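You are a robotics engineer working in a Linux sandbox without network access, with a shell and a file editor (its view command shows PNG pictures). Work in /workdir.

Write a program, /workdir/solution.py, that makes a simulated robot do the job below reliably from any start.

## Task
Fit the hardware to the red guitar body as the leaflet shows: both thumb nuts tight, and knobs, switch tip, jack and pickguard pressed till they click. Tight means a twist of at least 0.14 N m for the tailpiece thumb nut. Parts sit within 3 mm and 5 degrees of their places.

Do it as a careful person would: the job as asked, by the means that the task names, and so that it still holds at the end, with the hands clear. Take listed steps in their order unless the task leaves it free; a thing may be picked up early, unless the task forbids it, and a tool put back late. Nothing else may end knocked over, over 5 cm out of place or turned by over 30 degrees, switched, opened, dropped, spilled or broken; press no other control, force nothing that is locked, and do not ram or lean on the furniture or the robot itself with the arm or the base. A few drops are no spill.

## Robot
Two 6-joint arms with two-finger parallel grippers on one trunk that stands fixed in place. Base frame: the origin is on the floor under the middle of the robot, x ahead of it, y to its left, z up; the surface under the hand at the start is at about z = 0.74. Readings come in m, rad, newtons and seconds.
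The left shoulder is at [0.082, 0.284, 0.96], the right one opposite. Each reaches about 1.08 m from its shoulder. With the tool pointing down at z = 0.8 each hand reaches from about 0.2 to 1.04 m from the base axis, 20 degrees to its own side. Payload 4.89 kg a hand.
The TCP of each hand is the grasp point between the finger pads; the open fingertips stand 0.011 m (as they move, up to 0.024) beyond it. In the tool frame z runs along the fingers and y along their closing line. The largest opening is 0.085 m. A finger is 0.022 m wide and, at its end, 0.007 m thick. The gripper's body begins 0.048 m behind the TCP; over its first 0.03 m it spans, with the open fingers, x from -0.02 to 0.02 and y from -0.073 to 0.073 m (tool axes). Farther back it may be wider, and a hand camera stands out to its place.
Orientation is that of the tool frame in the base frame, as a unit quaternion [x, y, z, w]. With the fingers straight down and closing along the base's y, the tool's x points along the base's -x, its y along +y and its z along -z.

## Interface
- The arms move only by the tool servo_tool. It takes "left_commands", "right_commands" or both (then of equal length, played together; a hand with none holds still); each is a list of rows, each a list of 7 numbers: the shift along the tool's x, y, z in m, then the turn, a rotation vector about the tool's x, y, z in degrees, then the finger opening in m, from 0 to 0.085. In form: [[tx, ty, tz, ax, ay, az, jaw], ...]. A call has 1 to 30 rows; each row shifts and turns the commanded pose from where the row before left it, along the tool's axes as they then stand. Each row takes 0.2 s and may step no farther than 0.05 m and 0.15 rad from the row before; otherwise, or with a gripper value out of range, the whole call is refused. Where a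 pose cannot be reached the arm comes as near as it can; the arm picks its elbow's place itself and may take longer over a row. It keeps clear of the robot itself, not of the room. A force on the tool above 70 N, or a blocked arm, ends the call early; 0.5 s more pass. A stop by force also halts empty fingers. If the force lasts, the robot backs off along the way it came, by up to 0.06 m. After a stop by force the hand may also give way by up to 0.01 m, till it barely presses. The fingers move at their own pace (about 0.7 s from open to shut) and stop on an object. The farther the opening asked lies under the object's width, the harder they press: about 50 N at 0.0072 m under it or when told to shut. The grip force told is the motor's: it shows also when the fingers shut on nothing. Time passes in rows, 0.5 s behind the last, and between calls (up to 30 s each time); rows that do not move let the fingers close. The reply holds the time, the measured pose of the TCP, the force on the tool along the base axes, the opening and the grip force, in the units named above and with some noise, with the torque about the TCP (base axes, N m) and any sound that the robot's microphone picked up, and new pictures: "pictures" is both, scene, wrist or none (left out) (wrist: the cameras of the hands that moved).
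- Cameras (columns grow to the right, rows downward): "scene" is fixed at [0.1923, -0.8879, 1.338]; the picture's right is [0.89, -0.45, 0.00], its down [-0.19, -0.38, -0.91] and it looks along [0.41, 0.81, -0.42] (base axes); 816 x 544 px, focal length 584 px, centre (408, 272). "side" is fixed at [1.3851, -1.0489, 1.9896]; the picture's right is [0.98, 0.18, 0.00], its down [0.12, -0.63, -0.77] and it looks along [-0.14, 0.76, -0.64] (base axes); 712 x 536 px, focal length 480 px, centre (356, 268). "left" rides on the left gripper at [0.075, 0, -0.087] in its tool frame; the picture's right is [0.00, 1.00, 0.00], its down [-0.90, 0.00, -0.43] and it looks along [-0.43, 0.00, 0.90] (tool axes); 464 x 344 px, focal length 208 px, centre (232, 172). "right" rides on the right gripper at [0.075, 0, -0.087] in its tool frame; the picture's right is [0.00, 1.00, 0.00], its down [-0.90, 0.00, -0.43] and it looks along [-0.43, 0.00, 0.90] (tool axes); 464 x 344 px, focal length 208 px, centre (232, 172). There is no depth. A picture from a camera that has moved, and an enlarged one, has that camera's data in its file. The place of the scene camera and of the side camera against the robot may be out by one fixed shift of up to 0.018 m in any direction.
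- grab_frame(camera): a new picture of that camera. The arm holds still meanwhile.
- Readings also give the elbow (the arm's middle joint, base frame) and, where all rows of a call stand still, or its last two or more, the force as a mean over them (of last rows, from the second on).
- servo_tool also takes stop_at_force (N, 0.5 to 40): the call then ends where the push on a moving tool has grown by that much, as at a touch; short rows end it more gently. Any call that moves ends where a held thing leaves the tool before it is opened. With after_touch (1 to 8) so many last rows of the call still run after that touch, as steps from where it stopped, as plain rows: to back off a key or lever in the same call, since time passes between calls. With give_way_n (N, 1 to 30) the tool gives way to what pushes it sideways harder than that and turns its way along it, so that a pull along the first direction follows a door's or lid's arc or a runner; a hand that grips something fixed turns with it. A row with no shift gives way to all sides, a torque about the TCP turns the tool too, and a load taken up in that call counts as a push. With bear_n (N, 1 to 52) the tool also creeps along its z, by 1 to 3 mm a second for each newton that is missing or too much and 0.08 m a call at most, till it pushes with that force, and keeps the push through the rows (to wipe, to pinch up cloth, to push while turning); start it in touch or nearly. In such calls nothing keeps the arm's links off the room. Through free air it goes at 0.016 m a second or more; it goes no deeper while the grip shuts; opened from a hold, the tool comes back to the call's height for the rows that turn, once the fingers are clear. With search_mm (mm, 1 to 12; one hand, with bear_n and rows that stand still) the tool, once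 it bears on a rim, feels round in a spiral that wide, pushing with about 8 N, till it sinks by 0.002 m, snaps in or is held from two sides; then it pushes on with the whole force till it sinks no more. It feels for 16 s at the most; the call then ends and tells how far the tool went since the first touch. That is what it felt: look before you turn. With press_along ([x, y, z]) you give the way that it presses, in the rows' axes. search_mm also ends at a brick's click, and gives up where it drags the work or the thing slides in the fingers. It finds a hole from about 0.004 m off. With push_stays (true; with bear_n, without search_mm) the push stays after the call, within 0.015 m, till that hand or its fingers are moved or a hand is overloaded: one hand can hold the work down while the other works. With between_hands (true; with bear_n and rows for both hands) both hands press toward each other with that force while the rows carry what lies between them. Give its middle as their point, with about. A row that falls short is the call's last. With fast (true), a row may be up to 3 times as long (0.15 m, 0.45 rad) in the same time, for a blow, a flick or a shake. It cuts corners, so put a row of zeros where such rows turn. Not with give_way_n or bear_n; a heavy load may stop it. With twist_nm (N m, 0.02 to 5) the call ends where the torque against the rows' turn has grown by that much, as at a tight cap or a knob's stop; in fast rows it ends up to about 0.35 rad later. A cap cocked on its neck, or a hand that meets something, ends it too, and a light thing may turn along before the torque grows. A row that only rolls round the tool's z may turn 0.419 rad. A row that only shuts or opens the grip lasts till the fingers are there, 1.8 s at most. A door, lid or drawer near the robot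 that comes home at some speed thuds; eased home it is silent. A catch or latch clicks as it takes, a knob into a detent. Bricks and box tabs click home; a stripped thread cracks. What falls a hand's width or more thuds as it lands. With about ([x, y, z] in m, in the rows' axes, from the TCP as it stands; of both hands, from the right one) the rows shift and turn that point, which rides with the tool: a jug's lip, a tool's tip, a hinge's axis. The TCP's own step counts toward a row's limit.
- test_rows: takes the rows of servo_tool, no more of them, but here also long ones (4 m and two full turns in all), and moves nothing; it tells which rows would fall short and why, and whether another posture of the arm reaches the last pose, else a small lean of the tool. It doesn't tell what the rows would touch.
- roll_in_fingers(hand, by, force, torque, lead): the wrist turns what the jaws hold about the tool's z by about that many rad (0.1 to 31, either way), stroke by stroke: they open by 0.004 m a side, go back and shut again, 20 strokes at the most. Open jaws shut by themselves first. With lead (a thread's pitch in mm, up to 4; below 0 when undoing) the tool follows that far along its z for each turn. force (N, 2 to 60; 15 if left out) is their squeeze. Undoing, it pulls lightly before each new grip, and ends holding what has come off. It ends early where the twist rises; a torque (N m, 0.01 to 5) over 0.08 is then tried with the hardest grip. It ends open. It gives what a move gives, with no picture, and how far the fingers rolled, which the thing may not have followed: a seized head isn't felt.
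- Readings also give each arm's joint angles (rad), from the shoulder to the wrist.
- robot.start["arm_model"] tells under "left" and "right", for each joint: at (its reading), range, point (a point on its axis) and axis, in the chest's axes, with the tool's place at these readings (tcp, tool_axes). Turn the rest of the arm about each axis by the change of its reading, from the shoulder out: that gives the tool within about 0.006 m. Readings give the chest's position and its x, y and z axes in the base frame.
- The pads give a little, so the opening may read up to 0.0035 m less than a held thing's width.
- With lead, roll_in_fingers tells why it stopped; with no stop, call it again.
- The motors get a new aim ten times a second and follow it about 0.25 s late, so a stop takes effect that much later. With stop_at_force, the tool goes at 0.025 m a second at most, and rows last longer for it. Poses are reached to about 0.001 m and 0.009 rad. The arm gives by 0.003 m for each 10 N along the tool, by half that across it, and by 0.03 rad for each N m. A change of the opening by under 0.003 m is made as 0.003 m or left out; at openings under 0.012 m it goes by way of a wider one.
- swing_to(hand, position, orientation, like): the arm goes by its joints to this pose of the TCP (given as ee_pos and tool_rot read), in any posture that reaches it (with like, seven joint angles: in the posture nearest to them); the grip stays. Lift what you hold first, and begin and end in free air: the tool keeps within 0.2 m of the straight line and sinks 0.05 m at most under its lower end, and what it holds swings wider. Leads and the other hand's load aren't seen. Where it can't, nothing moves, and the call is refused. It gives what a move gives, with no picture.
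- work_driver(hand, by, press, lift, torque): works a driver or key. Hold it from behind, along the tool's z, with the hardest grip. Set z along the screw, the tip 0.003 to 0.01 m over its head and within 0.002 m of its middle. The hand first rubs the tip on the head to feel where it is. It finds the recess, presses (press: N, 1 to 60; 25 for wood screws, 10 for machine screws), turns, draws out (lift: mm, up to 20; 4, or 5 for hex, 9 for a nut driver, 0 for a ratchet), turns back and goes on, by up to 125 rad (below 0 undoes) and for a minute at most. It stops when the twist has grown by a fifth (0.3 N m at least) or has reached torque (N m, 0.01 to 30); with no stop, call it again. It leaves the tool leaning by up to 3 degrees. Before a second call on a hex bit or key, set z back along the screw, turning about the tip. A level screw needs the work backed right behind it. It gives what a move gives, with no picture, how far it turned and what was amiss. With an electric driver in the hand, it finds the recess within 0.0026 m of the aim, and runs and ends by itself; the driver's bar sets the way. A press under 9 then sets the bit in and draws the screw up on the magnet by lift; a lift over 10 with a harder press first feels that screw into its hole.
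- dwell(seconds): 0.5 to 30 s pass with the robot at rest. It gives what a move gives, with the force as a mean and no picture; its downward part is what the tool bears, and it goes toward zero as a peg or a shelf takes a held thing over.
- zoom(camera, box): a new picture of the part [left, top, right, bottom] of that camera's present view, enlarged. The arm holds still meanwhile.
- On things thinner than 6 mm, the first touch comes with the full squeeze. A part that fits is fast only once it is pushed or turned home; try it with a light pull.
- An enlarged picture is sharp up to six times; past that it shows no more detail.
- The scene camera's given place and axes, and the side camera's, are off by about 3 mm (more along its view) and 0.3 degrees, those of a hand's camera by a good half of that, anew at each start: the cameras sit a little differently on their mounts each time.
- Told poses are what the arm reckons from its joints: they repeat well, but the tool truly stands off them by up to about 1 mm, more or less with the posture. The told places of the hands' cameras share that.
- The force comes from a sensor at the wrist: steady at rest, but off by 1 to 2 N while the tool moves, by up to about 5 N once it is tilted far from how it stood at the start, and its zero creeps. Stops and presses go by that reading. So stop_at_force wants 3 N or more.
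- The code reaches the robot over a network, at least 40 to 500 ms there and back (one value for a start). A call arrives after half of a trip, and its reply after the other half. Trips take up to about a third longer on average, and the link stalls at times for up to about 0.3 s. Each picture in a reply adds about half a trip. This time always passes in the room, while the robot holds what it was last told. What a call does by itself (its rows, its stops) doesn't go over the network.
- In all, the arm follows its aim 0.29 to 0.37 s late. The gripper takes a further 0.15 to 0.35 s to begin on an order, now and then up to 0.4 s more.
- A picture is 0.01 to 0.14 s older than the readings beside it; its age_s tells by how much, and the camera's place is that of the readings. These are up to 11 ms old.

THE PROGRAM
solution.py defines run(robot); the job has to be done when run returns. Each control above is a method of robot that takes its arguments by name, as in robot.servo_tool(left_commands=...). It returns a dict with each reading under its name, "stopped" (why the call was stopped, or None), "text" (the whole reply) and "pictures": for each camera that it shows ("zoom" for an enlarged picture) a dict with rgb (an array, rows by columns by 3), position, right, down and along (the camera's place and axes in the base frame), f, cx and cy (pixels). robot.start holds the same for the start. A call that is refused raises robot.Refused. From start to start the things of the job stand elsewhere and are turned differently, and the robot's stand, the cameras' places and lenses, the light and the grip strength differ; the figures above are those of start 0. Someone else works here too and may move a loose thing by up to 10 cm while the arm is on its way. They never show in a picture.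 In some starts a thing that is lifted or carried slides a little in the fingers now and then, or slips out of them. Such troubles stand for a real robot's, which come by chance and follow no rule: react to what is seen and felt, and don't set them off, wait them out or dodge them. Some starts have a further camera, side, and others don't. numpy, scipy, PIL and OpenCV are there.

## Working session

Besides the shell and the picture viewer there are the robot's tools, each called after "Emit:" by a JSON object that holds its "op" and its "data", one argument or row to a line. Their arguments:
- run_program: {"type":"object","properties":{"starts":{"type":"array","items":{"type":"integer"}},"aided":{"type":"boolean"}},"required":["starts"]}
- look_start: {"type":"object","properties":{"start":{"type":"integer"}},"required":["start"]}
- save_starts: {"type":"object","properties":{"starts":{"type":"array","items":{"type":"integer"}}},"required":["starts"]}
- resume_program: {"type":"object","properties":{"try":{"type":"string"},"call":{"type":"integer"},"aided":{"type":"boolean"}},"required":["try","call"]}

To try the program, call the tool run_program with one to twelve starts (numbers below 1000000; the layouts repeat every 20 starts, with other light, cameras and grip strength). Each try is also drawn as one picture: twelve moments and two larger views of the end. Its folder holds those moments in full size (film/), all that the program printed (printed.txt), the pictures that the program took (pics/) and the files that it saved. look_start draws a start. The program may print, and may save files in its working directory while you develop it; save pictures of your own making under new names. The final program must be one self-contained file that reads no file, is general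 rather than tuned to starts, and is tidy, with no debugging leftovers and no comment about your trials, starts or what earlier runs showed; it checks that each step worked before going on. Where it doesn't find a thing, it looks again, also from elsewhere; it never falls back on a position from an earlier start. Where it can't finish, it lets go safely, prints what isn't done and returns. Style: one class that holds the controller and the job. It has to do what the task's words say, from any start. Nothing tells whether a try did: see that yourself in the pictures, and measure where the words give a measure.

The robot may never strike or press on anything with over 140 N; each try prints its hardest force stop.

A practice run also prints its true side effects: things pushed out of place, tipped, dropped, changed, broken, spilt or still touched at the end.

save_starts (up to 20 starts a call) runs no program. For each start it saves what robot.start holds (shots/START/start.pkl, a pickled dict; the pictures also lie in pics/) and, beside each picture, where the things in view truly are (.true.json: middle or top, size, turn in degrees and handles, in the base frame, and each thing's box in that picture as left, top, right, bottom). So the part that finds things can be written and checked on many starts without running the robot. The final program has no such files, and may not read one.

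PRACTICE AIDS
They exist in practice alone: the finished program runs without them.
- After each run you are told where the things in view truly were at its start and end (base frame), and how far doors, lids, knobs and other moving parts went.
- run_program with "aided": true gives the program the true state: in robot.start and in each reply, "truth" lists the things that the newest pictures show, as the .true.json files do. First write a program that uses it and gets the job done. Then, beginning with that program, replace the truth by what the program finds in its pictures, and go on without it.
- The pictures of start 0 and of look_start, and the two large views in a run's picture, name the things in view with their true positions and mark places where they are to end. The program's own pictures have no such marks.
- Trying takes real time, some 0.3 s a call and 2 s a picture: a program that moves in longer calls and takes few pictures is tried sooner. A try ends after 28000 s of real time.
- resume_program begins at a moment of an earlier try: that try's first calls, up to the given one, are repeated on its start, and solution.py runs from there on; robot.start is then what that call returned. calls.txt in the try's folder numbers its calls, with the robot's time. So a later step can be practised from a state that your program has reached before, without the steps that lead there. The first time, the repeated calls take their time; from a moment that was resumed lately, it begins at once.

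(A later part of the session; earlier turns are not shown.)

View /workdir/runs/041_start461/film.png

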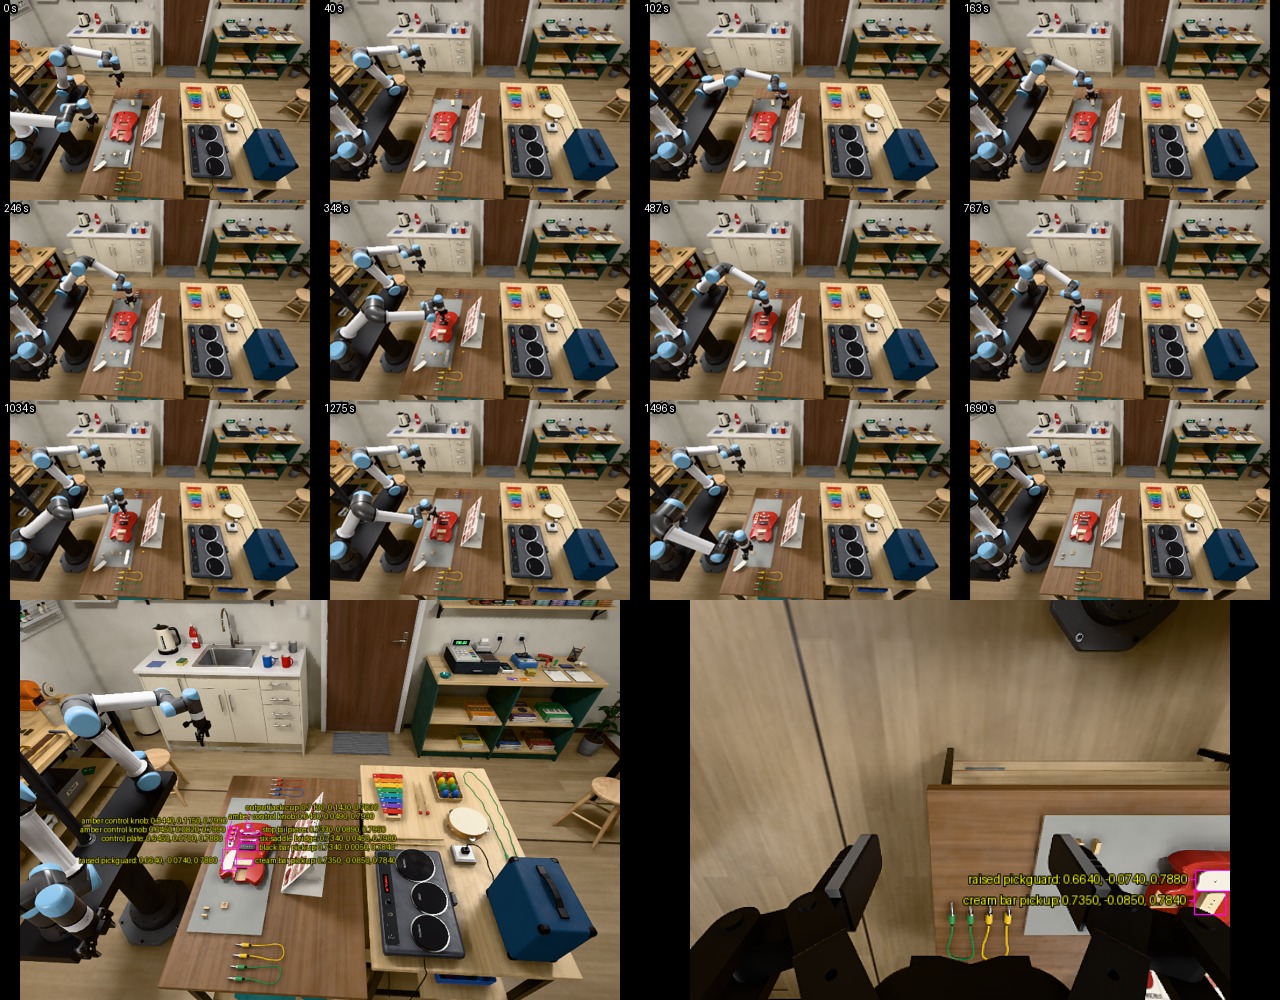

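View /workdir/runs/041_start443/film.png

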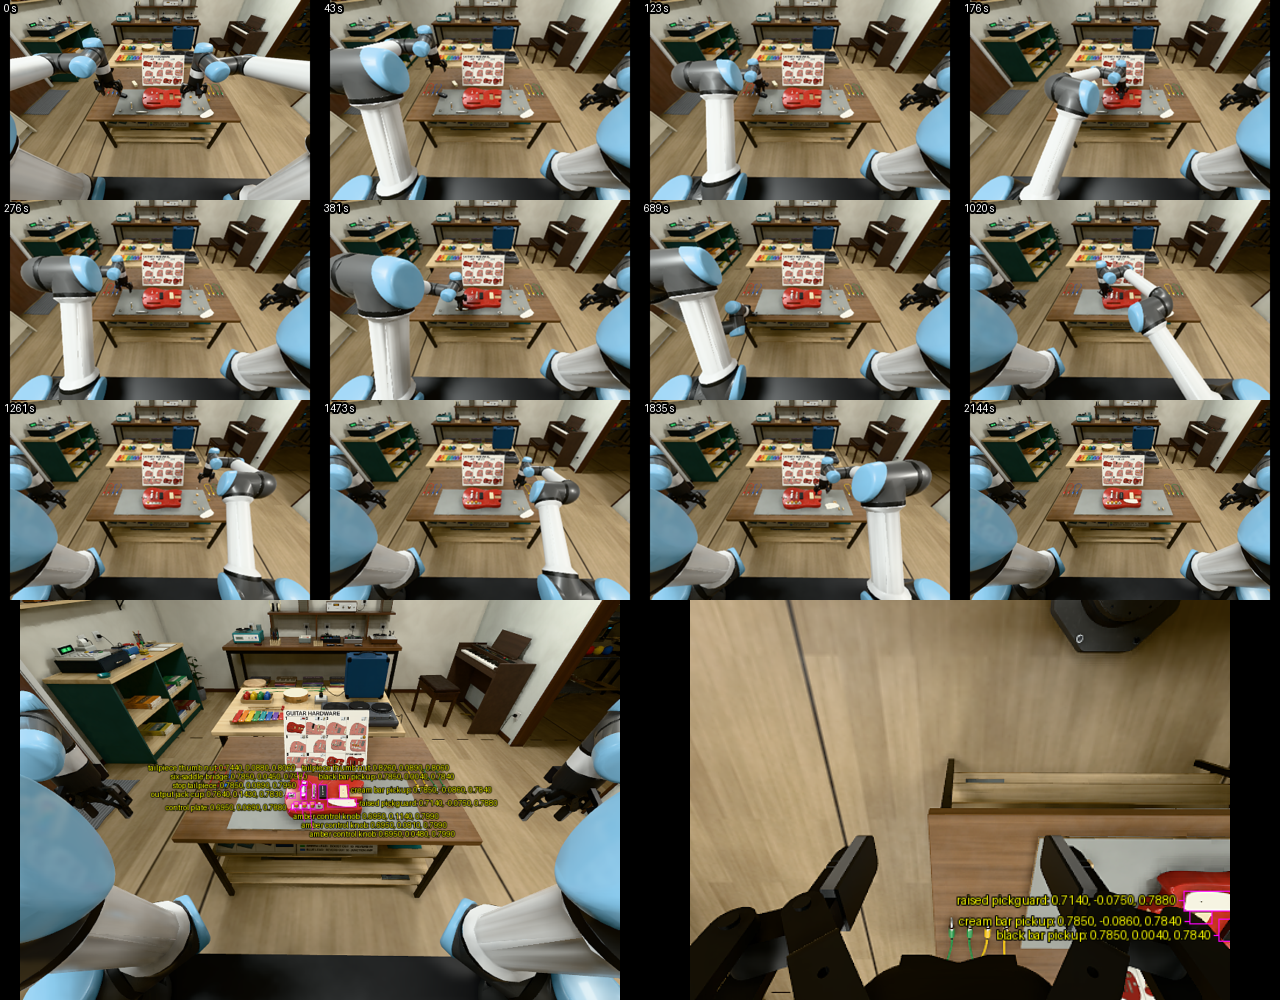

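```bash
cd /workdir && head -5 runs/041_start443/calls.txt; grep -n -i -E "stop|force|block" runs/041_start443/calls.txt | head -40; ls runs/041_start443/pics | head; ls runs/041_start443/pics | wc -l; ls runs/041_start443/film; cat dev/rep.py
```

```text
1 10.8 s servo_tool
2 11.0 s zoom
3 11.4 s zoom
4 17.2 s zoom
5 19.5 s servo_tool
000_left.json
000_left.png
000_right.json
000_right.png
000_scene.json
000_scene.png
000_side.json
000_side.png
003_zoom.json
003_zoom.png
698
00_0s.png
01_43s.png
02_123s.png
03_176s.png
04_276s.png
05_381s.png
06_689s.png
07_1020s.png
08_1261s.png
09_1473s.png
10_1835s.png
11_2144s.png
"""offline replay of recorded runs"""
import sys,glob,os,pickle,json,re,time
sys.path.insert(0,'/workdir/dev')
exec(''.join(open(f).read() for f in sorted(glob.glob('/workdir/src/[a-y]_*.py'))))
from vis import load, sheet
np.set_printoptions(precision=1,suppress=True,linewidth=200)
def P(T): return '%s %s'%((T[:3,3]*1e3).round(1),np.degrees(rotvec(T[:3,:3])).round(1))
_K=[]
_cat=catalogue
def catalogue():
    if not _K: _K.append(_cat())
    return _K[0]
class Rob: Refused=KeyError
class Rep(GuitarJob):
    def __init__(s,run):
        s.dir=glob.glob('/workdir/runs/'+run+'*')[0]; s.start=int(s.dir.split('start')[1]); r=Rob()
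        r.start=pickle.load(open(s.dir+'/start.pkl' if os.path.exists(s.dir+'/start.pkl') else f'/workdir/shots/{s.start}/start.pkl','rb'))
        super().__init__(r)
        s.zooms=[int(l.split()[0]) for l in open(s.dir+'/calls.txt') if l.split()[-1]=='zoom']
        fs=sorted(glob.glob(s.dir+'/pics/*_zoom.png'),key=lambda f:int(os.path.basename(f).split('_')[0]))
        s.files=dict(zip(s.zooms,fs)); s.queue=[]
    def truth(s):
        out=[]
        for f in [g for k in range(s.start%20,1000,20) for g in glob.glob(f'/workdir/shots/{k}/pics/*.true.json')]:
            d=json.load(open(f)); d=d if isinstance(d,list) else d['things']
            for t in d:
                if not any(t['name']==u['name'] and t.get('centre')==u.get('centre') for u in out): out.append(t)
        return out
    def call(s,control,**a):
        assert control=='zoom'
        return {'pictures':{'zoom':load(s.files[s.queue.pop(0)])}}
    def view(s,hand,n,opening=OPEN):
        s.queue=[n]; s.state[hand+'_opening']=opening
        v=s.zoom(hand,(0,0,1,1)); p=v.tool; s.state[hand+'_ee_pos']=p[:3,3]; s.state[hand+'_tool_rot']=Rotation.from_matrix(p[:3,:3]).as_quat(); return v
    def before(s,n,k): return [z for z in s.zooms if z<=n][-k:]
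    def restore(s,n):
        d=pickle.load(open(s.dir+'/snap%04d.pkl'%n,'rb')); thaw(s,d)
def overlay(job,view,model,pose,scale=1.5,col=(0,255,0),im=None):
    if im is None: im=cv2.resize(view.rgb,None,fx=scale,fy=scale,interpolation=cv2.INTER_CUBIC)
    for u in project(view,place(pose,model.points[job.edges_in(view,model,pose)])): cv2.circle(im,(int((u[0]*scale-.5)*16),int((u[1]*scale-.5)*16)),10,col,-1,cv2.LINE_AA,4)
    return im

NAMES={'black pickup':'black','cream pickup':'cream','bridge':'saddle','tailpiece':'stop tail','thumb nut':'nut','jack':'jack','control plate':'plate','knob':'knob','switch tip':'tip','pickguard':'guard','patch plug':'plug'}
def bearings(j):
    z=j.zooms; views=[]
    for k,h in enumerate(HANDS):
        j.view(h,z[3*k]); j.queue=list(z[3*k:3*k+2]); assert j.calibrate(h); views.append(j.view(h,z[3*k+2]))
    assert j.find_body(views)
    j.find_bench(views); return views
def survey_views(j,hand,end):
    ns=j.before(end,24); return [[j.view(hand,n) for n in ns[6*k:6*k+6]] for k in range(4)]
def ortho(j,views,x0,x1,y0,y1,z,res=0.0006):
    xs=np.arange(x1,x0,-res); ys=np.arange(y1,y0,-res)
    X=np.stack([*np.meshgrid(xs,ys,indexing='ij'),np.full((len(xs),len(ys)),z)],-1); im=np.zeros((len(xs),len(ys),3),np.uint8)
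    for v in views:
        px=project(v,X); m=((px>0)&(px<v.rgb.shape[1::-1])).all(2); im[m]=sample(v.rgb,px)[m]
    return im,(lambda p:(int(round((y1-p[1])/res)),int(round((x1-p[0])/res))))
import pickle as _pickle
_src=open('/workdir/dev/devbase.py').read(); exec(_src[_src.index('KEEP='):_src.index('class Dev')])
def at(run,call):
    """the job as it stood at the last snapshot up to that call"""
    j=Rep(run); n=max(k for k in (int(f[-8:-4]) for f in glob.glob(j.dir+'/snap*.pkl')) if k<=call)
    thaw(j,open(j.dir+'/snap%04d.pkl'%n,'rb'),True); j.n=n; return j
```

```bash
cd /workdir && cat src/h_steps.py
```

```text
    # ------------------------------------------------------------ looking about

    def station(self, hand, eye, axes):
        """The tool's pose that puts its camera at the eye."""
        return frame(eye - axes @ self.mount[hand][:3, 3], axes)

    def whole_picture(self, hand):
        return self.zoom(hand, np.r_[0, 0, self.camera(hand, np.eye(4)).size])

    def overview(self, hand, attempt):
        """Calibrates the hand's camera and takes a picture of the table from high up."""
        eye = np.array([0.56 + 0.03 * (attempt % 3), (0.17 + 0.03 * attempt) * SIDE[hand], TABLE_HEIGHT + 0.43])
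        tool = self.station(hand, eye, pointing_down(-12 * SIDE[hand], 14))
        self.go(hand, self.line(self.tool(hand), tool, 0.04), rest=3)
        self.calibrated[hand] = self.calibrated[hand] or self.calibrate(hand)
        return self.whole_picture(hand)

    def take_bearings(self):
        """Finds the body, the board and the leaflet's stand; tells whether they are there."""
        for attempt in range(6):
            with contextlib.suppress(*TROUBLES):
                views = [self.overview(hand, attempt) for hand in HANDS]
                if all(self.calibrated.values()) and self.find_body(views) and self.find_bench(views):
                    return True
        return False

    def side_of(self, point):
        return HANDS[int(point[1] < self.bench[1, 3])]

    def scan(self, hand):
        """Pictures of that hand's half of the table; later scans shift a little each time and look farther out."""
        self.use(hand)
        self.jaw[hand] = OPEN
        shift = 0.03 * np.sin(np.array([2.4, -1.1]) * self.scans[hand])
        far = [(0.36, -0.01, 15), (0.22, -0.01, 15)] if self.scans[hand] else []
        self.scans[hand] += 1
        width, height = self.camera(hand, np.eye(4)).size
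        stations = []
        for out, ahead, tilt in [(0.19, -0.17, 0), (0.19, -0.07, 9), (0.33, -0.07, 9), (0.33, -0.17, 0), *far]:
            eye = self.bench[:3, 3] + (ahead + shift[1], out * SIDE[hand] + shift[0], 0.32)
            self.travel(hand, self.within_reach(hand, self.station(hand, eye, pointing_down(0, tilt))), 0.03)
            stations.append([self.zoom(hand, np.array([u, v, u + 0.345, v + 0.345]) * [width, height, width, height])
                             for u, v in itertools.product((0, 0.3275, 0.655), (0, 0.26))])
        return stations

    def survey(self):
        """Searches anew those halves of the table on which something may have changed."""
        stations = {hand: self.scan(hand) for hand in HANDS if hand in self.stale}
        self.clutter.pop("bumps", None)
        self.search(stations)
        self.stale.clear()

    def search(self, stations):
        spots = self.bench[:3, 3] + at_height(lattice((-0.26, -0.58), (0.38, 0.58), 0.04), BOARD_LEVEL + 0.008)
        halves = {hand: spots[(spots[:, 1] - self.bench[1, 3]) * SIDE[hand] > -0.03] for hand in stations}
        self.sightings = [one for one in self.sightings if self.side_of(one.pose[:3, 3]) not in stations
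                          or (one.sure and self.on_body(one.pose[:3, 3]))]
        self.find_parts(sum(stations.values(), []), np.unique(np.vstack(list(halves.values())), axis=0))
        for hand in stations:
            self.clutter[hand] = self.find_cords(stations[hand], halves[hand])
        self.map_terrain()

    def viewpoints(self, hand, target, height, offsets):
        """Tool poses, all turned alike, that put the camera at these offsets (outward, sideways) over the target."""
        heading = heading_of(target - self.shoulder(hand))
        for back, tilt, rise in ((0, 0, 0), (0.04, 10, 0), (0.08, 20, 0), (0, 0, 0.05), (0.12, 28, 0.02),
                                 (0.16, 34, 0.04), (0.16, 20, 0.1), (0.24, 35, 0.1)):
            eyes = [target + turn("z", heading) @ (out - back, side, height + rise) for out, side in offsets]
            tools = np.array([self.station(hand, eye, pointing_down(heading, tilt)) for eye in eyes])
            if self.room(tools, OPEN, True).min() > 0.02 and self.can_reach(hand, *tools):
                return tools
        raise RuntimeError(f"the {hand} hand has no view of that place")

    def look_round(self, hand, target, *radii):
        """Pictures of a place from three sides, enlarged to each radius."""
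        self.use(hand)
        self.jaw[hand] = OPEN
        self.map_terrain()
        views = []
        for tool in self.viewpoints(hand, target, 0.18, ((0.0, 0.075), (-0.085, 0), (0.0, -0.075))):
            self.travel(hand, tool)
            views += [self.zoom_on(hand, target + radius * SIGHTS) for radius in radii]
        return views

    def nearest_hand(self, point):
        return min(HANDS, key=lambda hand: np.linalg.norm(point - self.shoulder(hand)))

    def note(self, kind, pose):
        """Enters a part whose place is known."""
        self.sightings.append(SimpleNamespace(kind=kind, pose=pose, share=1.0, rating=1.0, sure=True))
        self.assign()

    def forget(self, part):
        """Drops a sighting, and those that lost to it at its place."""
        outline = cKDTree(place(part.pose, part.kind.skin)[:, :2])
        self.sightings = [one for one in self.sightings if one is not part and (
            any(one is other for other in self.loose) or outline.query(one.pose[:2, 3])[0] > 4 * MM)]
        self.assign()

    def lose(self, kind, point):
        """Notes that a part has gone from a place, so that the table round it is searched again."""
        self.lost = SimpleNamespace(kind=kind, point=point)
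        self.stale |= {self.side_of(point + (0, aside, 0)) for aside in (-0.08, 0.08)}

    def recognise(self, part, views, spread):
        """The best credible sighting of a loose part in close views of its place, or None."""
        kind, point = part.kind, part.pose[:3, 3]
        seen = self.identify(kind, [[view] for view in views], point, spread)
        if seen and not (seen.rating > 0.12 - 0.04 * self.vain_searches and self.is_vacant(kind, seen.pose, 6 * MM)):
            seen = None
        again = self.rate(kind, self.fit(kind.model, part.pose, views), views)
        needed = (seen.share if seen else 0.48) + (-0.03 if self.on_body(point) else 0.1)
        return again if part.rating > CLEAR and again.share > needed else seen

    def inspect(self, part):
        """Measures a loose part from close by and returns the hand that looked."""
        kind, point = part.kind, part.pose[:3, 3]
        hand, seen = self.nearest_hand(point), None
        for spread in (0, 0.024):
            views = self.look_round(hand, point, kind.radius + 0.008 + spread)
            self.map_terrain(without=part)
            seen = max(filter(None, (seen, self.recognise(part, views, spread))), default=None, key=self.weight)
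            if seen.share > GOOD_FIT if seen else part.rating < CLEAR:
                break
        if seen is None:
            self.sightings = [one for one in self.sightings if one is not part]
            self.assign()
            if part.rating > CLEAR:
                self.lose(kind, point)
            else:
                self.mistaken.append((kind, point))
            raise RuntimeError(f"the {kind.name} is not where it was expected")
        top = -UP if part.sure and part.pose[2, 2] < -0.5 else UP
        pose = self.right_way_up(kind, self.fit(kind.model, seen.pose, views, (1, 0.6, 0.4)), views, top)
        part.pose = self.fit(kind.model, pose, views, (1.6, 1, 0.6, 0.4)) if kind.name.endswith("pickup") else pose
        part.rating, part.sure = 1.0, True
        return hand

    def choose_part(self, step):
        """A loose part for this step, the one that lies best; searches the table where that is called for."""
        if self.stale:
            self.survey()
        parts = [part for part in self.loose if part.kind is step.kind]
        if parts:
            return min(parts, key=self.awkwardness)
        self.vain_searches += 1
        self.stale = set(HANDS)
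        if self.vain_searches % 2 == 0:
            self.mistaken.clear()
            step.placed, step.hand = self.seat_of(step), self.nearest_hand((self.body @ step.seat)[:3, 3])
        raise RuntimeError(f"no {step.kind.name} is in sight")

    def awkwardness(self, part):
        """Prefers the part that was seen clearly and stands upright, near the robot and clear of others."""
        point = part.pose[:3, 3]
        gap = min((np.linalg.norm(other.pose[:3, 3] - point) - other.kind.radius
                   for other in self.loose if other is not part), default=1)
        return (point[0] - part.pose[2, 2] + 10 * max(0.04 - gap, 0) + 0.3 * self.tries_at(part)
                - 5 * min(part.rating, CLEAR))

    def tries_at(self, part):
        gaps = [np.linalg.norm(tool[:3, 3] - part.pose[:3, 3]) for tool in self.tried_grips]
        return sum(gap < part.kind.radius + 0.02 for gap in gaps)

    def assembly(self, without=None):
        """The edge model of the body with all that is fitted to it."""
        pieces = body_drawing()
        for step in self.steps:
            if step.fitted is not None and step is not without:
                pieces += [placed(piece, step.fitted[:3, :3], step.fitted[:3, 3] / MM) for piece in step.kind.drawing]
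        return edge_model(pieces, 2.0)

    def refit_body(self, views, without=None):
        """Measures the body anew in these pictures."""
        model, seeds, spreads = self.assembly(without), [levelled(self.body)], (3, 3, 1, 0.04, 0.04, 1)
        views = self.covered(views, self.body, [self.slab])
        share, pose = self.best_fit(model, seeds, views, (3, 2, 1.2, 0.8, 0.5), spreads)
        if share < 0.75:
            seeds += [shifted(seeds[0], shift) for shift in lattice((-0.004, -0.004, 0), (0.004, 0.004, 0), 1.0)]
            share, pose = self.best_fit(model, seeds, views, (5, 3, 2, 1.2, 0.8, 0.5), spreads)
        self.body_doubted = share < 0.4
        if self.body_doubted:
            raise RuntimeError("the body is not where it was expected")
        self.body = pose

    def locate_body(self, hand, near):
        """Measures the body round a place on it, from where the hand now holds a part."""
        held, views = self.held[hand], []
        for side in (-1, 1):
            middle = near + self.tool(hand)[:3, :3] @ (0.02, 0.045 * side, 0)
            views.append(self.zoom_on(hand, middle + lattice((-0.05, -0.05, 0), (0.05, 0.05, 0), 1.0)))
        self.refit_body(self.covered(views, self.tool(hand) @ held.pose, held.kind.model.solids.values()))

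    def look_for_body(self, hand):
        """Finds the body again from above."""
        self.use(hand)
        views = []
        for tool in self.viewpoints(hand, self.body[:3, 3], 0.32, ((-0.1, 0.08), (-0.1, -0.08))):
            self.travel(hand, tool, 0.03)
            views.append(self.whole_picture(hand))
        if not self.find_body(views):
            raise RuntimeError("the body is not in sight")
        self.body_doubted = False
        self.map_ground()

    # ------------------------------------------------------------ taking and setting down

    def pick(self, part, plan):
        """Grasps the part, after a last look from just behind the grip, and lifts it."""
        hand, kind = plan.hand, part.kind
        self.use(hand)
        self.map_terrain()
        self.jaw[hand] = min(plan.spread + 0.012, OPEN)
        goal = part.pose @ plan.approach
        self.tried_grips.append(goal)
        self.travel(hand, goal @ frame((0, 0, -0.04)), 6 * MM)
        self.servo(hand, [], rest=2)
        view = self.zoom_on(hand, place(part.pose, kind.corners), 10 * MM)
        sight = aligning(UP, unit(part.pose[:3, 3] - view.pose[:3, 3]))
        pose = self.fit(kind.model, part.pose, [view], prior=(part.pose, sight, (3, 3, 0.4, 1.5, 1.5, 4)))
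        if self.agreement(kind.model, pose, [view])[0] < 0.36:
            raise RuntimeError(f"the {kind.name} is no longer where it was")
        part.pose = pose
        self.grasp(hand, kind, pose, plan)
        self.forget(part)
        stopped = self.feel(hand, shifted(self.tool(hand), 0.035 * UP), 12, 5 * MM)
        if self.held[hand].gone:
            raise RuntimeError(f"the {kind.name} slipped as it was lifted")
        if stopped:
            self.servo(hand, self.line(self.tool(hand), pose @ plan.approach, 2 * MM), rest=1)
            self.let_go(hand)
            self.note(kind, pose)
            raise RuntimeError(f"the {kind.name} is stuck")
        self.measure_held(hand)

    def grasp(self, hand, kind, pose, plan):
        """Brings the open fingers up to a part and shuts them on it."""
        goal = pose @ plan.approach
        self.jaw[hand] = plan.spread
        self.settle(hand, goal @ frame((0, 0, -0.022)))
        if not self.feel(hand, goal, 5, 1.5 * MM):
            self.settle(hand, goal)
        elif self.missed(hand, goal) < 3 * MM:
            self.servo(hand, [shifted(self.tool(hand), 0.6 * MM * UP)], rest=2)
        if self.missed(hand, goal) < 3.6 * MM:
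            self.set_jaw(hand, 0.0)
        if self.jaw[hand] or not -4.5 * MM < self.opening(hand) - plan.width < 5 * MM:
            self.set_jaw(hand, plan.spread)
            self.withdraw(hand)
            raise RuntimeError(f"the fingers missed the {kind.name}")
        grip = inverse(plan.grip) @ plan.approach @ inverse(self.tool(hand)) @ pose
        grip[1, 3] = inverse(plan.grip)[1, 3]
        self.held[hand] = SimpleNamespace(kind=kind, pose=grip, width=plan.width, aim=plan.aim, share=0.0, tries=0,
                                          gone=False, taken_at=pose)

    def push(self, part):
        """Pushes a part a little way with the shut fingers; tells whether there was a way to."""
        self.tried_grips.append(part.pose)
        plan = self.plan_push(part)
        if plan is None:
            return False
        hand, tool, shift = plan
        self.detours += 1
        self.use(hand)
        self.map_terrain()
        self.set_jaw(hand, 0.0)
        self.travel(hand, shifted(tool, 0.03 * UP), 6 * MM)
        if not self.feel(hand, tool, 5, 2 * MM):
            self.feel(hand, shifted(tool, shift), 8, 2 * MM)
            gone = (self.tool(hand) - tool)[:3, 3] @ unit(shift)
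            part.pose = shifted(part.pose, max(gone - 4 * MM, 0) * unit(shift))
            self.glide(hand, shifted(self.tool(hand), -3 * MM * unit(shift)))
        self.glide(hand, shifted(self.tool(hand), 0.04 * UP), 0.01)
        return True

    def make_room(self, part, step):
        """Picks up one of the other parts that hem this one in."""
        outline = cKDTree(place(part.pose, part.kind.corners))
        for other in self.loose:
            gap = outline.query(place(other.pose, other.kind.skin))[0].min()
            if other is not part and other.kind.grips and gap < 0.03:
                plan = self.plan(other, step, self.inspect(other))
                if plan:
                    self.pick(other, plan)
                    return
        raise RuntimeError(f"no way found to get at the {part.kind.name}")

    def pass_over(self, giver, step):
        """Gives the held part to the other hand, low over the board; tells whether there was a way to."""
        held, taker = self.held[giver], OTHER[giver]
        spots = self.landing_spots(giver, self.tool(giver)[:3, 3], step)
        plan = self.passing(giver, step, inverse(held.pose), held.width, spots)
        held.tries += 1
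        if plan is None:
            return False
        self.detours += 1
        self.travel(giver, plan.pose @ inverse(held.pose), 6 * MM)
        self.measure_held(giver)
        try:
            pose = self.measure_offered(giver, plan)
            held.pose = inverse(self.tool(giver)) @ pose
            if self.hands_clash(inverse(held.pose), held.width, plan.grip, plan.spread, 0.5 * MM):
                raise RuntimeError(f"the {held.kind.name} has slid in the fingers")
            self.grasp(taker, held.kind, pose, plan)
            self.let_go(giver)
        finally:
            idle = giver if self.held[taker] else taker
            self.withdraw(idle, 0.08, 0.02)
            self.park(idle)
        self.measure_held(taker)
        return True

    def measure_offered(self, giver, plan):
        """The pose of the part in the giver's fingers, as the other hand sees it in coming up."""
        held, taker = self.held[giver], OTHER[giver]
        kind, pose, views = held.kind, self.tool(giver) @ held.pose, []
        self.jaw[taker] = min(plan.spread + 0.012, OPEN)
        self.travel(taker, pose @ plan.grip @ frame((0, 0, -0.12)))
        for shift in TAKER_LOOKS:
            self.settle(taker, pose @ plan.grip @ frame(shift))
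            views.append(self.zoom_on(taker, place(pose, kind.corners), 12 * MM))
            views[-1].blockers += self.hand_shapes(giver, self.tool(giver))
        seeds = [self.tool(giver) @ slid for slid in self.slides(held, (0, 6, -6), (0, 6), (0, 10, -10))]
        share, pose = self.best_fit(kind.model, seeds, views, (6, 4, 2.5, 1.6, 1, 0.6, 0.4))
        if share < 0.45:
            raise RuntimeError(f"the {kind.name} is not to be seen in the other hand")
        return pose

    @staticmethod
    def slides(held, sideways, outward, leans):
        """The poses that the held part takes in sliding between the pads by these millimetres and degrees."""
        pads = frame((0, 0, fingertip_reach(held.width) - 4 * MM))
        return [pads @ frame((x * MM, 0, z * MM), turn("y", lean)) @ inverse(pads) @ held.pose
                for x, z, lean in itertools.product(sideways, outward, leans)]

    def withdraw(self, hand, distance=0.035, pace=7 * MM):
        """Draws the empty fingers back along the tool."""
        goal = shifted(self.tool(hand), -distance * self.tool(hand)[:3, 2])
        for _ in range(2):
            if not self.servo(hand, self.line(self.tool(hand), goal, pace))["stopped"]:
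                break

    def let_go(self, hand):
        """Opens the fingers just enough and draws them back."""
        self.ease_off(hand)
        self.set_jaw(hand, max(self.held[hand].width, self.opening(hand)) + 6 * MM)
        self.held[hand] = None
        self.withdraw(hand)

    def is_empty(self, hand):
        held = self.held[hand]
        return self.opening(hand) < 3 * MM if held.width > THIN else held.gone

    def measure_held(self, hand):
        """Finds how the part sits in the fingers; tells whether it has slid since it was last seen."""
        held, tool = self.held[hand], self.tool(hand)
        if self.is_empty(hand):
            raise RuntimeError(f"the {held.kind.name} slipped out of the fingers")
        if held.width < THIN:
            return False
        model = held.kind.model
        view = self.zoom_on(hand, place(tool @ held.pose, held.kind.corners), 9 * MM)
        back = inverse(view.tool)
        view.pose, view.blockers = back @ view.pose, [moved(back, shape) for shape in view.blockers]
        reaches = (1.6, 1, 0.6, 0.4, 0.3)
        share, pose = self.best_fit(model, [held.pose], [view], reaches, (0.8, 0.4, 0.5, 1, 1.5, 1))
        if share < max(held.share - 0.07, 0.65):
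            seeds = self.slides(held, (0, 3, -3, 6, -6), (0, 4), (0, 8, -8, 18, -18))
            slid = self.best_fit(model, seeds, [view], reaches, (2, 0.5, 1.5, 2, 6, 2))
            if slid[0] > share + 0.05 + 15 * np.linalg.norm(slid[1][:3, 3] - pose[:3, 3]):
                share, pose = slid
        change = np.linalg.norm(place(pose, held.kind.corners) - place(held.pose, held.kind.corners), axis=1).max()
        held.pose, held.share = pose, share
        return change > 1.2 * MM

    def set_down(self, hand, step):
        """Sets the held part on the board, as nearly upright as the grip allows."""
        held = self.held[hand]
        self.map_terrain()
        self.detours, step.placed = self.detours + 1, None
        for _ in range(3):
            pose = self.landing_for(hand, step)
            above = shifted(pose, 0.012 * UP) @ inverse(held.pose)
            self.travel(hand, above, 6 * MM)
            self.settle(hand, above)
            if not self.measure_held(hand):
                break
        goal = pose @ inverse(held.pose)
        gap = self.height_over(self.terrain.ground, pose[None], held.kind.skin)[0]
        if self.feel(hand, shifted(goal, -2 * MM * UP) if gap < 0.8 * MM else goal, 4):
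            if self.missed(hand, goal) > 7 * MM:
                self.bumped(hand)
            self.servo(hand, [shifted(self.tool(hand), 0.3 * MM * UP)], rest=1)
        pose = self.tool(hand) @ held.pose
        self.let_go(hand)
        self.note(held.kind, pose)

    def landing_for(self, hand, step):
        """The pose in which to let the held part go: as planned, else as it was taken, else as it is now."""
        held = self.held[hand]
        grip = inverse(held.pose)
        now = self.tool(hand) @ held.pose
        spots = self.landing_spots(hand, now[:3, 3], step)
        for lying in {"aside": (), "lying": (True, False)}.get(held.aim, (False, True))[:1 + held.kind.round]:
            cost, attitude = self.attitudes(held.kind, grip[None], [held.width], lying)
            pose = self.landing(hand, held.kind, spots, attitude[0], grip, held.width) if np.isfinite(cost[0]) else None
            if pose is not None:
                return pose
        for drop, pattern in itertools.product((1.5 * MM, 0.02), (held.taken_at, now)):
            pose = self.landing(hand, held.kind, spots, self.as_it_lies(held.kind, pattern), grip, held.width, drop)
            if pose is not None:
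                return pose
        raise RuntimeError(f"no place found to set the {held.kind.name} down")

    # ------------------------------------------------------------ seating the parts

    def line_up(self, hand, step):
        """Holds the part just over its seat; returns its seated pose, or None if this grip can't seat it."""
        held, kind = self.held[hand], step.kind
        self.map_terrain()
        for _ in range(4):
            seating = self.seating(hand, step, inverse(held.pose), held.width)
            if seating is None:
                return None
            seat = self.seat_of(step) @ seating.turn
            above = shifted(self.body @ seat, (kind.entry + 10) * MM * UP) @ inverse(held.pose)
            self.travel(hand, above, 6 * MM)
            step.placed, step.hand, step.fast = seat, hand, False
            self.settle(hand, above)
            self.locate_body(hand, (self.body @ seat)[:3, 3])
            if not self.measure_held(hand):
                self.settle(hand, shifted(self.body @ seat, (kind.entry + 3) * MM * UP) @ inverse(held.pose))
                return self.body @ seat
        raise RuntimeError(f"the {kind.name} keeps sliding in the fingers")

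    def insert(self, hand, step):
        """Lowers the held part onto its seat, feels it in and lets go; tells whether the grip allowed that."""
        held, kind = self.held[hand], step.kind
        held.tries += 1
        seat = self.line_up(hand, step)
        if seat is None:
            return False
        goal = seat @ inverse(held.pose)
        for force in (6,) if kind.screws else (6, 12):
            self.feel(hand, shifted(goal, -4 * MM * UP), force)
            entered = self.tool(hand)[2, 3] - goal[2, 3] < kind.entry / 2 * MM
            if self.is_empty(hand):
                raise RuntimeError(f"the {kind.name} slipped out of the fingers")
            if entered:
                break
        if kind.screws:
            if self.found_no_thread(hand, goal):
                return False
            step.fast = self.screw_down(hand)
        elif not entered:
            self.bear_down(hand, 20 if kind.clicks else 10, search_mm=3)
        for force in (20, 45):
            if kind.clicks and not step.fast:
                self.bear_down(hand, force)
        self.let_go(hand)
        return True

    def found_no_thread(self, hand, goal):
        """A nut that slides right down its stud is upside down; tells whether it did so and was lifted off again."""
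        if self.tool(hand)[2, 3] > goal[2, 3] + 2 * MM or self.feel(hand, shifted(goal, 0.025 * UP), 12, 2 * MM):
            return False
        if not self.measure_held(hand):
            self.held[hand].pose = flipped(self.held[hand].pose)
        return True

    def screw_down(self, hand):
        """Turns the nut between the fingers; tells whether it came tight."""
        for _ in range(5):
            reply = self.call("roll_in_fingers", hand=hand, by=12, force=15, torque=NUT_TORQUE, lead=1.0)
            self.jaw[hand] = self.opening(hand)
            if "rose to the torque" in reply["text"]:
                return True
        return False

    def reach_down(self, hand, point, opening, tilts):
        """Brings the fingertips to just above a point and returns the tool's pose for them to be there."""
        self.use(hand)
        self.map_terrain()
        self.jaw[hand] = opening
        heading = heading_of(point - self.shoulder(hand))
        axes = [pointing_down(heading + yaw, tilt) for tilt in tilts for yaw in (0, 30, -30, 60, -60, 90, -90)]
        tools = np.array([frame(point - fingertip_reach(opening) * one[:, 2], one) for one in axes])
        rooms = self.room(tools, opening)
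        for tool, room in zip(tools, rooms):
            if room > min(0, rooms.max()) - 0.5 * MM and self.can_reach(hand, tool):
                self.travel(hand, shifted(tool, 0.022 * UP), 6 * MM)
                self.settle(hand, shifted(tool, 0.012 * UP))
                return tool
        raise RuntimeError(f"the {hand} hand cannot get at that place")

    def press(self, hand, point):
        """Pushes down on a point with the shut fingers."""
        tool = self.reach_down(hand, point, 0.0, (0, 10, 20))
        self.feel(hand, shifted(tool, -4 * MM * UP), 5)
        self.bear_down(hand, 52)
        self.withdraw(hand)

    def tighten(self, hand, point, jammed):
        """Takes hold of a nut on its stud and screws it down, first backing it off if it has jammed."""
        self.feel(hand, self.reach_down(hand, point - 2 * MM * UP, 0.031, (0,)), 5)
        if jammed:
            self.call("roll_in_fingers", hand=hand, by=-6, force=30, torque=2 * NUT_TORQUE, lead=-1.0)
        tight = self.screw_down(hand)
        self.set_jaw(hand, 0.031)
        self.withdraw(hand)
        return tight

    def among_fittings(self, step, views):
        return self.covered(views, self.body, [*self.assembly(without=step).solids.values(), self.slab])

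    def fit_on_seat(self, kind, seat, views):
        """The best (share, pose) for a part that sits on this seat, or has stuck on its way in."""
        reaches = (2.5, 1.5, 1, 0.6, 0.4)
        best = self.best_fit(kind.model, [seat], views, reaches, (2, 2, 1, 0.5, 0.5, 3))
        stuck = [shifted(seat, rise * MM * UP) for rise in np.arange(-1.5, kind.entry + 3, 1.5)]
        foot = frame(kind.corners[:, 2].min() * UP)
        cocked = [shifted(seat @ foot @ frame(rotation=spin(turn("z", around)[:, 0] * lean)) @ inverse(foot), rise * UP)
                  for around, lean, rise in itertools.product(range(0, 360, 45), (0.2, 0.5), (3 * MM, kind.entry * MM))]
        for seeds, spreads, enough in ((stuck, (3, 3, 3, 3, 3, 3), 1), (cocked, (5, 5, 5, 10, 10, 10), 0.5)):
            if best[0] < enough:
                share, pose = self.best_fit(kind.model, seeds, views, reaches, spreads)
                best = (share, pose) if share > best[0] + 0.03 else best
        return best

    def examine(self, step):
        """Looks at a seat and returns the pose of the part on it, in the body's axes, or None."""
        kind = step.kind
        views = self.look_round(step.hand, (self.body @ step.placed)[:3, 3], 0.075, kind.radius + 0.005)
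        self.refit_body(self.covered(views[::2], self.body @ step.placed, kind.model.solids.values()), without=step)
        views = self.among_fittings(step, views[1::2])
        share, pose = self.fit_on_seat(kind, self.body @ step.placed, views)
        if share < 0.45 or not self.has_colour(kind, pose, views):
            return None
        return inverse(self.body) @ self.right_way_up(kind, pose, views, UP)
```

```bash
cd /workdir && cat src/d_robot.py
```

```text
class GuitarJob:
    """Controls both arms and does the job. A step that goes wrong raises RuntimeError and is tried anew."""

    def __init__(self, robot):
        self.robot = robot
        self.state = dict(robot.start)
        self.jaw = dict.fromkeys(HANDS, OPEN)
        self.held = dict.fromkeys(HANDS)
        self.mount = {hand: inverse(self.tool(hand)) @ self.camera_pose(robot.start["pictures"][hand])
                      for hand in HANDS}
        self.lens = {hand: robot.start["pictures"][hand] for hand in HANDS}
        self.correction = {hand: np.eye(4) for hand in HANDS}
        self.balance = {hand: np.ones(3) for hand in HANDS}
        self.kinds = catalogue()
        self.steps = [SimpleNamespace(kind=self.kinds[name], seat=seat, fitted=None, placed=None, hand=None, fast=False)
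                      for name, seat in leaflet()]
        self.sightings, self.loose, self.mistaken, self.tried_grips = [], [], [], []
        self.body = self.bench = self.terrain = None
        self.body_skin = skin_of(edge_model(body_drawing()))
        self.slab = convex(lattice((-0.2, -0.14, -0.04), (0.2, 0.14, -0.001), 1.0))
        self.clutter = {}
        self.calibrated = dict.fromkeys(HANDS, False)
        self.body_doubted, self.lost = False, SimpleNamespace(kind=None, point=np.zeros(3))
        self.scans, self.stale = dict.fromkeys(HANDS, 0), set(HANDS)
        self.vain_searches = self.detours = 0
        self.wrists, self.seatings = {}, {}

    # ------------------------------------------------------------ the arms

    def call(self, control, **arguments):
        try:
            reply = getattr(self.robot, control)(**arguments)
        except self.robot.Refused as refusal:
            raise RuntimeError(f"{control} was refused: {refusal}") from refusal
        self.listen(reply["text"])
        self.state.update(reply)
        for hand in HANDS:
            if self.held[hand] and "left the tool" in (reply["stopped"] or "") and hand + "_commands" in arguments:
                self.held[hand].gone = True
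        return reply

    def listen(self, text):
        """A snap tells that the part nearest to the fingers has come fast, a pop that it has come loose."""
        sounds = re.findall("snap|click|pop", " ".join(re.findall("^heard.*", text, re.MULTILINE)))
        if sounds and self.body is not None:
            tips = np.array([place(self.tool(hand), (0, 0, 0.02)) for hand in HANDS])
            steps = [step for step in self.steps if step.kind.clicks]
            gaps = [np.linalg.norm(tips - (self.body @ step.seat)[:3, 3], axis=1).min() for step in steps]
            if min(gaps) < 0.08:
                steps[int(np.argmin(gaps))].fast = sounds[-1] != "pop"

    def tool(self, hand):
        return frame(self.state[hand + "_ee_pos"], Rotation.from_quat(self.state[hand + "_tool_rot"]).as_matrix())

    def opening(self, hand):
        return float(np.clip(self.state[hand + "_opening"], 0, OPEN))

    def shoulder(self, hand):
        return self.forward(hand, self.robot.start["arm_model"][hand]["at"])[1][0]

    def forward(self, hand, joints):
        """The tool's pose at these joint angles, and a point on each joint's axis with its direction."""
        arm = self.robot.start["arm_model"][hand]
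        link = frame(self.state["chest position"], np.transpose(self.state["chest axes"]))
        points, axes = [], []
        for point, axis, change in zip(np.array(arm["point"]), np.array(arm["axis"]), np.subtract(joints, arm["at"])):
            points.append(place(link, point))
            axes.append(link[:3, :3] @ axis)
            rotation = spin(axis * change)
            link = link @ frame(point - rotation @ point, rotation)
        return link @ frame(arm["tcp"], np.transpose(arm["tool_axes"])), np.array(points), np.array(axes)

    def solve(self, hand, goal):
        """Joint angles for a tool pose, well inside their ranges and away from singular postures, or None."""
        arm = self.robot.start["arm_model"][hand]
        low, high = np.transpose(arm["range"])
        joints = np.array(arm["at"])
        pose, points, axes = self.forward(hand, joints)
        if np.linalg.norm(goal[:3, 3] - 0.24 * goal[:3, 2] - points[0]) > 1.03:
            return None
        x = pose[:3, :3].T @ aligning(goal[:3, 2], pose[:3, 2]) @ goal[:3, 0]
        joints[6] += np.arctan2(x[1], x[0]) * np.sign(axes[6] @ pose[:3, 2])
        for _ in range(20):
            pose, points, axes = self.forward(hand, joints)
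            error = np.r_[goal[:3, 3] - pose[:3, 3], 0.3 * rotvec(goal[:3, :3] @ pose[:3, :3].T)]
            if np.linalg.norm(error) < 0.3 * MM:
                joints[6] = (joints[6] + np.pi) % (2 * np.pi) - np.pi
                inside = np.all((high == low) | ((joints > low + 0.15) & (joints < high - 0.15)))
                return joints if inside and joints[3] > 0.25 and 0.45 < joints[5] < np.pi - 0.45 else None
            jacobian = np.c_[np.cross(axes, pose[:3, 3] - points), 0.3 * axes].T
            step = jacobian.T @ np.linalg.solve(jacobian @ jacobian.T + 1e-5 * np.eye(6), error)
            joints = joints + step * min(1, 0.5 / np.abs(step).max())
            joints[3] = max(joints[3], 0.1)
        return None

    def servo(self, hand, poses, rest=0, **options):
        """Runs the tool through poses, one a row, and then rests; stops early where a call is stopped."""
        path = [self.tool(hand)] + list(poses)
        steps = [inverse(a) @ b for a, b in zip(path, path[1:])] + [np.eye(4)] * rest
        rows = [[*step[:3, 3].tolist(), *np.degrees(rotvec(step[:3, :3])).tolist(), float(self.jaw[hand])]
                for step in steps]
        for first in range(0, len(rows), 30):
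            reply = self.call("servo_tool", **{hand + "_commands": rows[first:first + 30]}, **options)
            if reply["stopped"]:
                break
        return reply

    @staticmethod
    def line(start, goal, pace):
        """Poses along the straight way to the goal, at most pace apart."""
        shift, turned = goal[:3, 3] - start[:3, 3], rotvec(goal[:3, :3] @ start[:3, :3].T)
        count = int(max(np.linalg.norm(shift) / pace, np.linalg.norm(turned) / 0.13)) + 1
        return [frame(start[:3, 3] + share * shift, spin(share * turned) @ start[:3, :3])
                for share in np.arange(1, count + 1) / count]

    def through(self, corners, pace):
        return [pose for a, b in zip(corners, corners[1:]) if not np.allclose(a, b) for pose in self.line(a, b, pace)]

    def go(self, hand, poses, rest=1):
        """Moves through free air and makes sure that the tool got there."""
        reply = self.servo(hand, poses, rest)
        if reply["stopped"]:
            raise RuntimeError(f"the {hand} hand was stopped: {reply['stopped']}")
        if self.missed(hand, poses[-1]) > 6 * MM:
            self.servo(hand, self.line(self.tool(hand), poses[-1], 0.02), 2)
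            if self.missed(hand, poses[-1]) > 6 * MM:
                raise RuntimeError(f"the {hand} hand fell short of its goal")

    def missed(self, hand, goal):
        error = inverse(self.tool(hand)) @ goal
        return np.linalg.norm(error[:3, 3]) + 0.05 * np.linalg.norm(rotvec(error[:3, :3]))

    def glide(self, hand, goal, pace=0.02):
        self.go(hand, self.line(self.tool(hand), goal, pace))

    def settle(self, hand, goal):
        """Brings the tool exactly to a nearby goal."""
        for _ in range(4):
            self.go(hand, self.line(self.tool(hand), goal, 0.01), rest=3)
            if self.missed(hand, goal) < 0.25 * MM:
                break

    def feel(self, hand, goal, force, pace=1 * MM):
        """Creeps toward the goal and tells whether a touch ended the move."""
        reply = self.servo(hand, self.line(self.tool(hand), goal, pace), rest=1, stop_at_force=force)
        return bool(reply["stopped"])

    def ease_off(self, hand):
        """Takes the load off the tool, which would else spring forward as the fingers open."""
        for _ in range(6):
            tool, force = self.tool(hand), np.array(self.state[hand + "_force"])
            if np.linalg.norm(force) < 6.5:
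                break
            give = 0.12 * MM * (force + tool[:3, 2] * (force @ tool[:3, 2]))
            self.servo(hand, self.line(tool, shifted(tool, give), 3 * MM), rest=2)

    def bear_down(self, hand, force, **options):
        self.servo(hand, [], rest=10, bear_n=force, press_along=(self.tool(hand)[:3, :3].T @ -UP).tolist(), **options)
        self.ease_off(hand)

    def set_jaw(self, hand, opening):
        self.jaw[hand] = float(np.clip(opening, 0, OPEN))
        self.servo(hand, [], rest=3)

    def within_reach(self, hand, pose):
        """The pose, drawn in toward the shoulder as far as it takes for the arm to reach it."""
        outward = (pose[:3, 3] - self.shoulder(hand)) * (1, 1, 0)
        pulls = np.arange(0, np.linalg.norm(outward) - 0.72, 0.01)
        poses = (shifted(pose, -pull * unit(outward)) for pull in pulls)
        return next((one for one in poses if self.solve(hand, one) is not None), pose)

    def way_to(self, hand, goal):
        """Poses along the straight way to the goal, in which the tool turns as the joints would turn it."""
        start, joints = self.tool(hand), np.array(self.state[hand + "_joint angles"])
        target = self.solve(hand, goal)
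        if target is None:
            raise RuntimeError(f"the {hand} hand cannot reach its goal")
        shift, change = goal[:3, 3] - start[:3, 3], target - joints
        count = int(max(np.linalg.norm(shift) / 0.04, np.abs(change).max() / 0.125)) + 1
        return [start] + [frame(start[:3, 3] + share * shift, self.forward(hand, joints + share * change)[0][:3, :3])
                          for share in np.arange(1, count) / count] + [goal]

    def travel(self, hand, goal, margin=12 * MM):
        """Goes to the goal over everything on the way, no higher than need be."""
        way, level = self.way_to(hand, goal), 0.0
        for _ in range(4):
            across = [self.within_reach(hand, shifted(pose, max(level - pose[2, 3], 0) * UP)) for pose in way]
            probes = np.array(self.through(across, 0.01))
            wrists = np.array([self.wrist_room(hand, pose) if pose[2, 2] > -0.9 else np.nan for pose in probes])
            lack = np.fmax(margin - self.room_on_way(hand, probes), -wrists)
            if lack.max() < 0.5 * MM:
                break
            level = max(level, (probes[:, 2, 3] + lack).max())
        low = self.room_on_way(hand, goal[None])[0] < 0
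        self.go(hand, self.through([way[0], across[0]], 0.025) + self.through(across, 0.045)
                + ([] if low else self.through([across[-1], goal], 0.025)), rest=2)
        if low and self.feel(hand, goal, 7, 5 * MM):
            self.bumped(hand)

    def bumped(self, hand):
        """Maps something unknown under the fingers, till the table is searched again, and gives up the move."""
        tips = place(self.tool(hand), (0, 0, 0.02))
        lump = tips + lattice((-0.025, -0.025, 0), (0.025, 0.025, 0), 2.5 * MM)
        self.clutter["bumps"] = np.vstack([self.clutter.get("bumps", lump), lump])
        self.stale.add(self.side_of(tips))
        self.map_terrain()
        raise RuntimeError(f"something is in the way of the {hand} hand")

    def park(self, hand):
        """Takes the empty hand up and out to its own side."""
        goal = frame((0.42, 0.56 * SIDE[hand], self.bench[2, 3] + 0.25), pointing_down())
        if self.missed(hand, goal) > 0.02:
            self.travel(hand, goal, 0.04)

    def use(self, hand):
        self.park(OTHER[hand])

    # ------------------------------------------------------------ the hand cameras

    @staticmethod
    def camera_pose(picture):
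        axes = np.c_[picture["right"], picture["down"], picture["along"]]
        return frame(picture["position"], Rotation.from_matrix(axes).as_matrix())

    def camera(self, hand, tool):
        """The hand's camera at a tool pose, without a picture."""
        lens = self.lens[hand]
        return SimpleNamespace(pose=tool @ self.mount[hand] @ self.correction[hand], f=lens["f"],
                               centre=np.array([lens["cx"], lens["cy"]]), size=np.array(lens["rgb"].shape[1::-1]))

    def hand_shapes(self, hand, tool):
        return [moved(tool, convex(lattice(low, high, 1.0))) for low, high in hand_boxes(self.opening(hand))[:7]]

    def zoom(self, hand, box):
        picture = self.call("zoom", camera=hand, box=[int(round(side)) for side in box])["pictures"]["zoom"]
        told = self.camera_pose(picture)
        tool = told @ inverse(self.mount[hand])
        return SimpleNamespace(rgb=picture["rgb"], pose=told @ self.correction[hand], f=picture["f"],
                               centre=np.array([picture["cx"], picture["cy"]]), tool=tool, hand=hand,
                               blockers=self.hand_shapes(hand, tool), blurred={}, edges=None)

    def zoom_on(self, hand, points, border=6 * MM):
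        """An enlarged picture that takes in these points, with a border round them."""
        camera = self.camera(hand, self.tool(hand))
        pixels = project(camera, points).clip(0, camera.size)
        low, high = pixels.min(axis=0), pixels.max(axis=0)
        extent = high - low + 2 * border * camera.f / np.linalg.norm(np.mean(points, axis=0) - camera.pose[:3, 3])
        half = camera.size / 2 * np.clip((extent / camera.size).max(), 1 / 6, 1)
        middle = ((low + high) / 2).clip(half, camera.size - half)
        return self.zoom(hand, np.r_[middle - half, middle + half])

    def calibrate(self, hand):
        """Finds how the camera sits on its mount from where it sees the open finger pads."""
        back = inverse(self.mount[hand] @ self.correction[hand])
        pads = edge_model([placed(pad, back[:3, :3], back[:3, 3] / MM) for pad in pad_drawing()])
        camera = self.camera(hand, self.tool(hand))
        views = [self.zoom_on(hand, place(camera.pose, shape.corners), 4 * MM) for shape in pads.solids.values()]
        for view in views:
            view.pose, view.blockers = np.eye(4), []
        prior = (np.eye(4), np.eye(3), (3, 3, 3, 0.12, 0.12, 0.12))
        fits = [self.fit(pads, frame(shift * MM), views, (4, 2.5, 1.6, 1, 0.6, 0.4, 0.25), prior)
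                for shift in lattice((-6, -6, -6), (6, 6, 6), 3.0)]
        scores = [self.agreement(pads, pose, views)[0] for pose in fits]
        if max(scores) > 0.62:
            self.correction[hand] = self.correction[hand] @ inverse(fits[int(np.argmax(scores))])
        return max(scores) > 0.62
```

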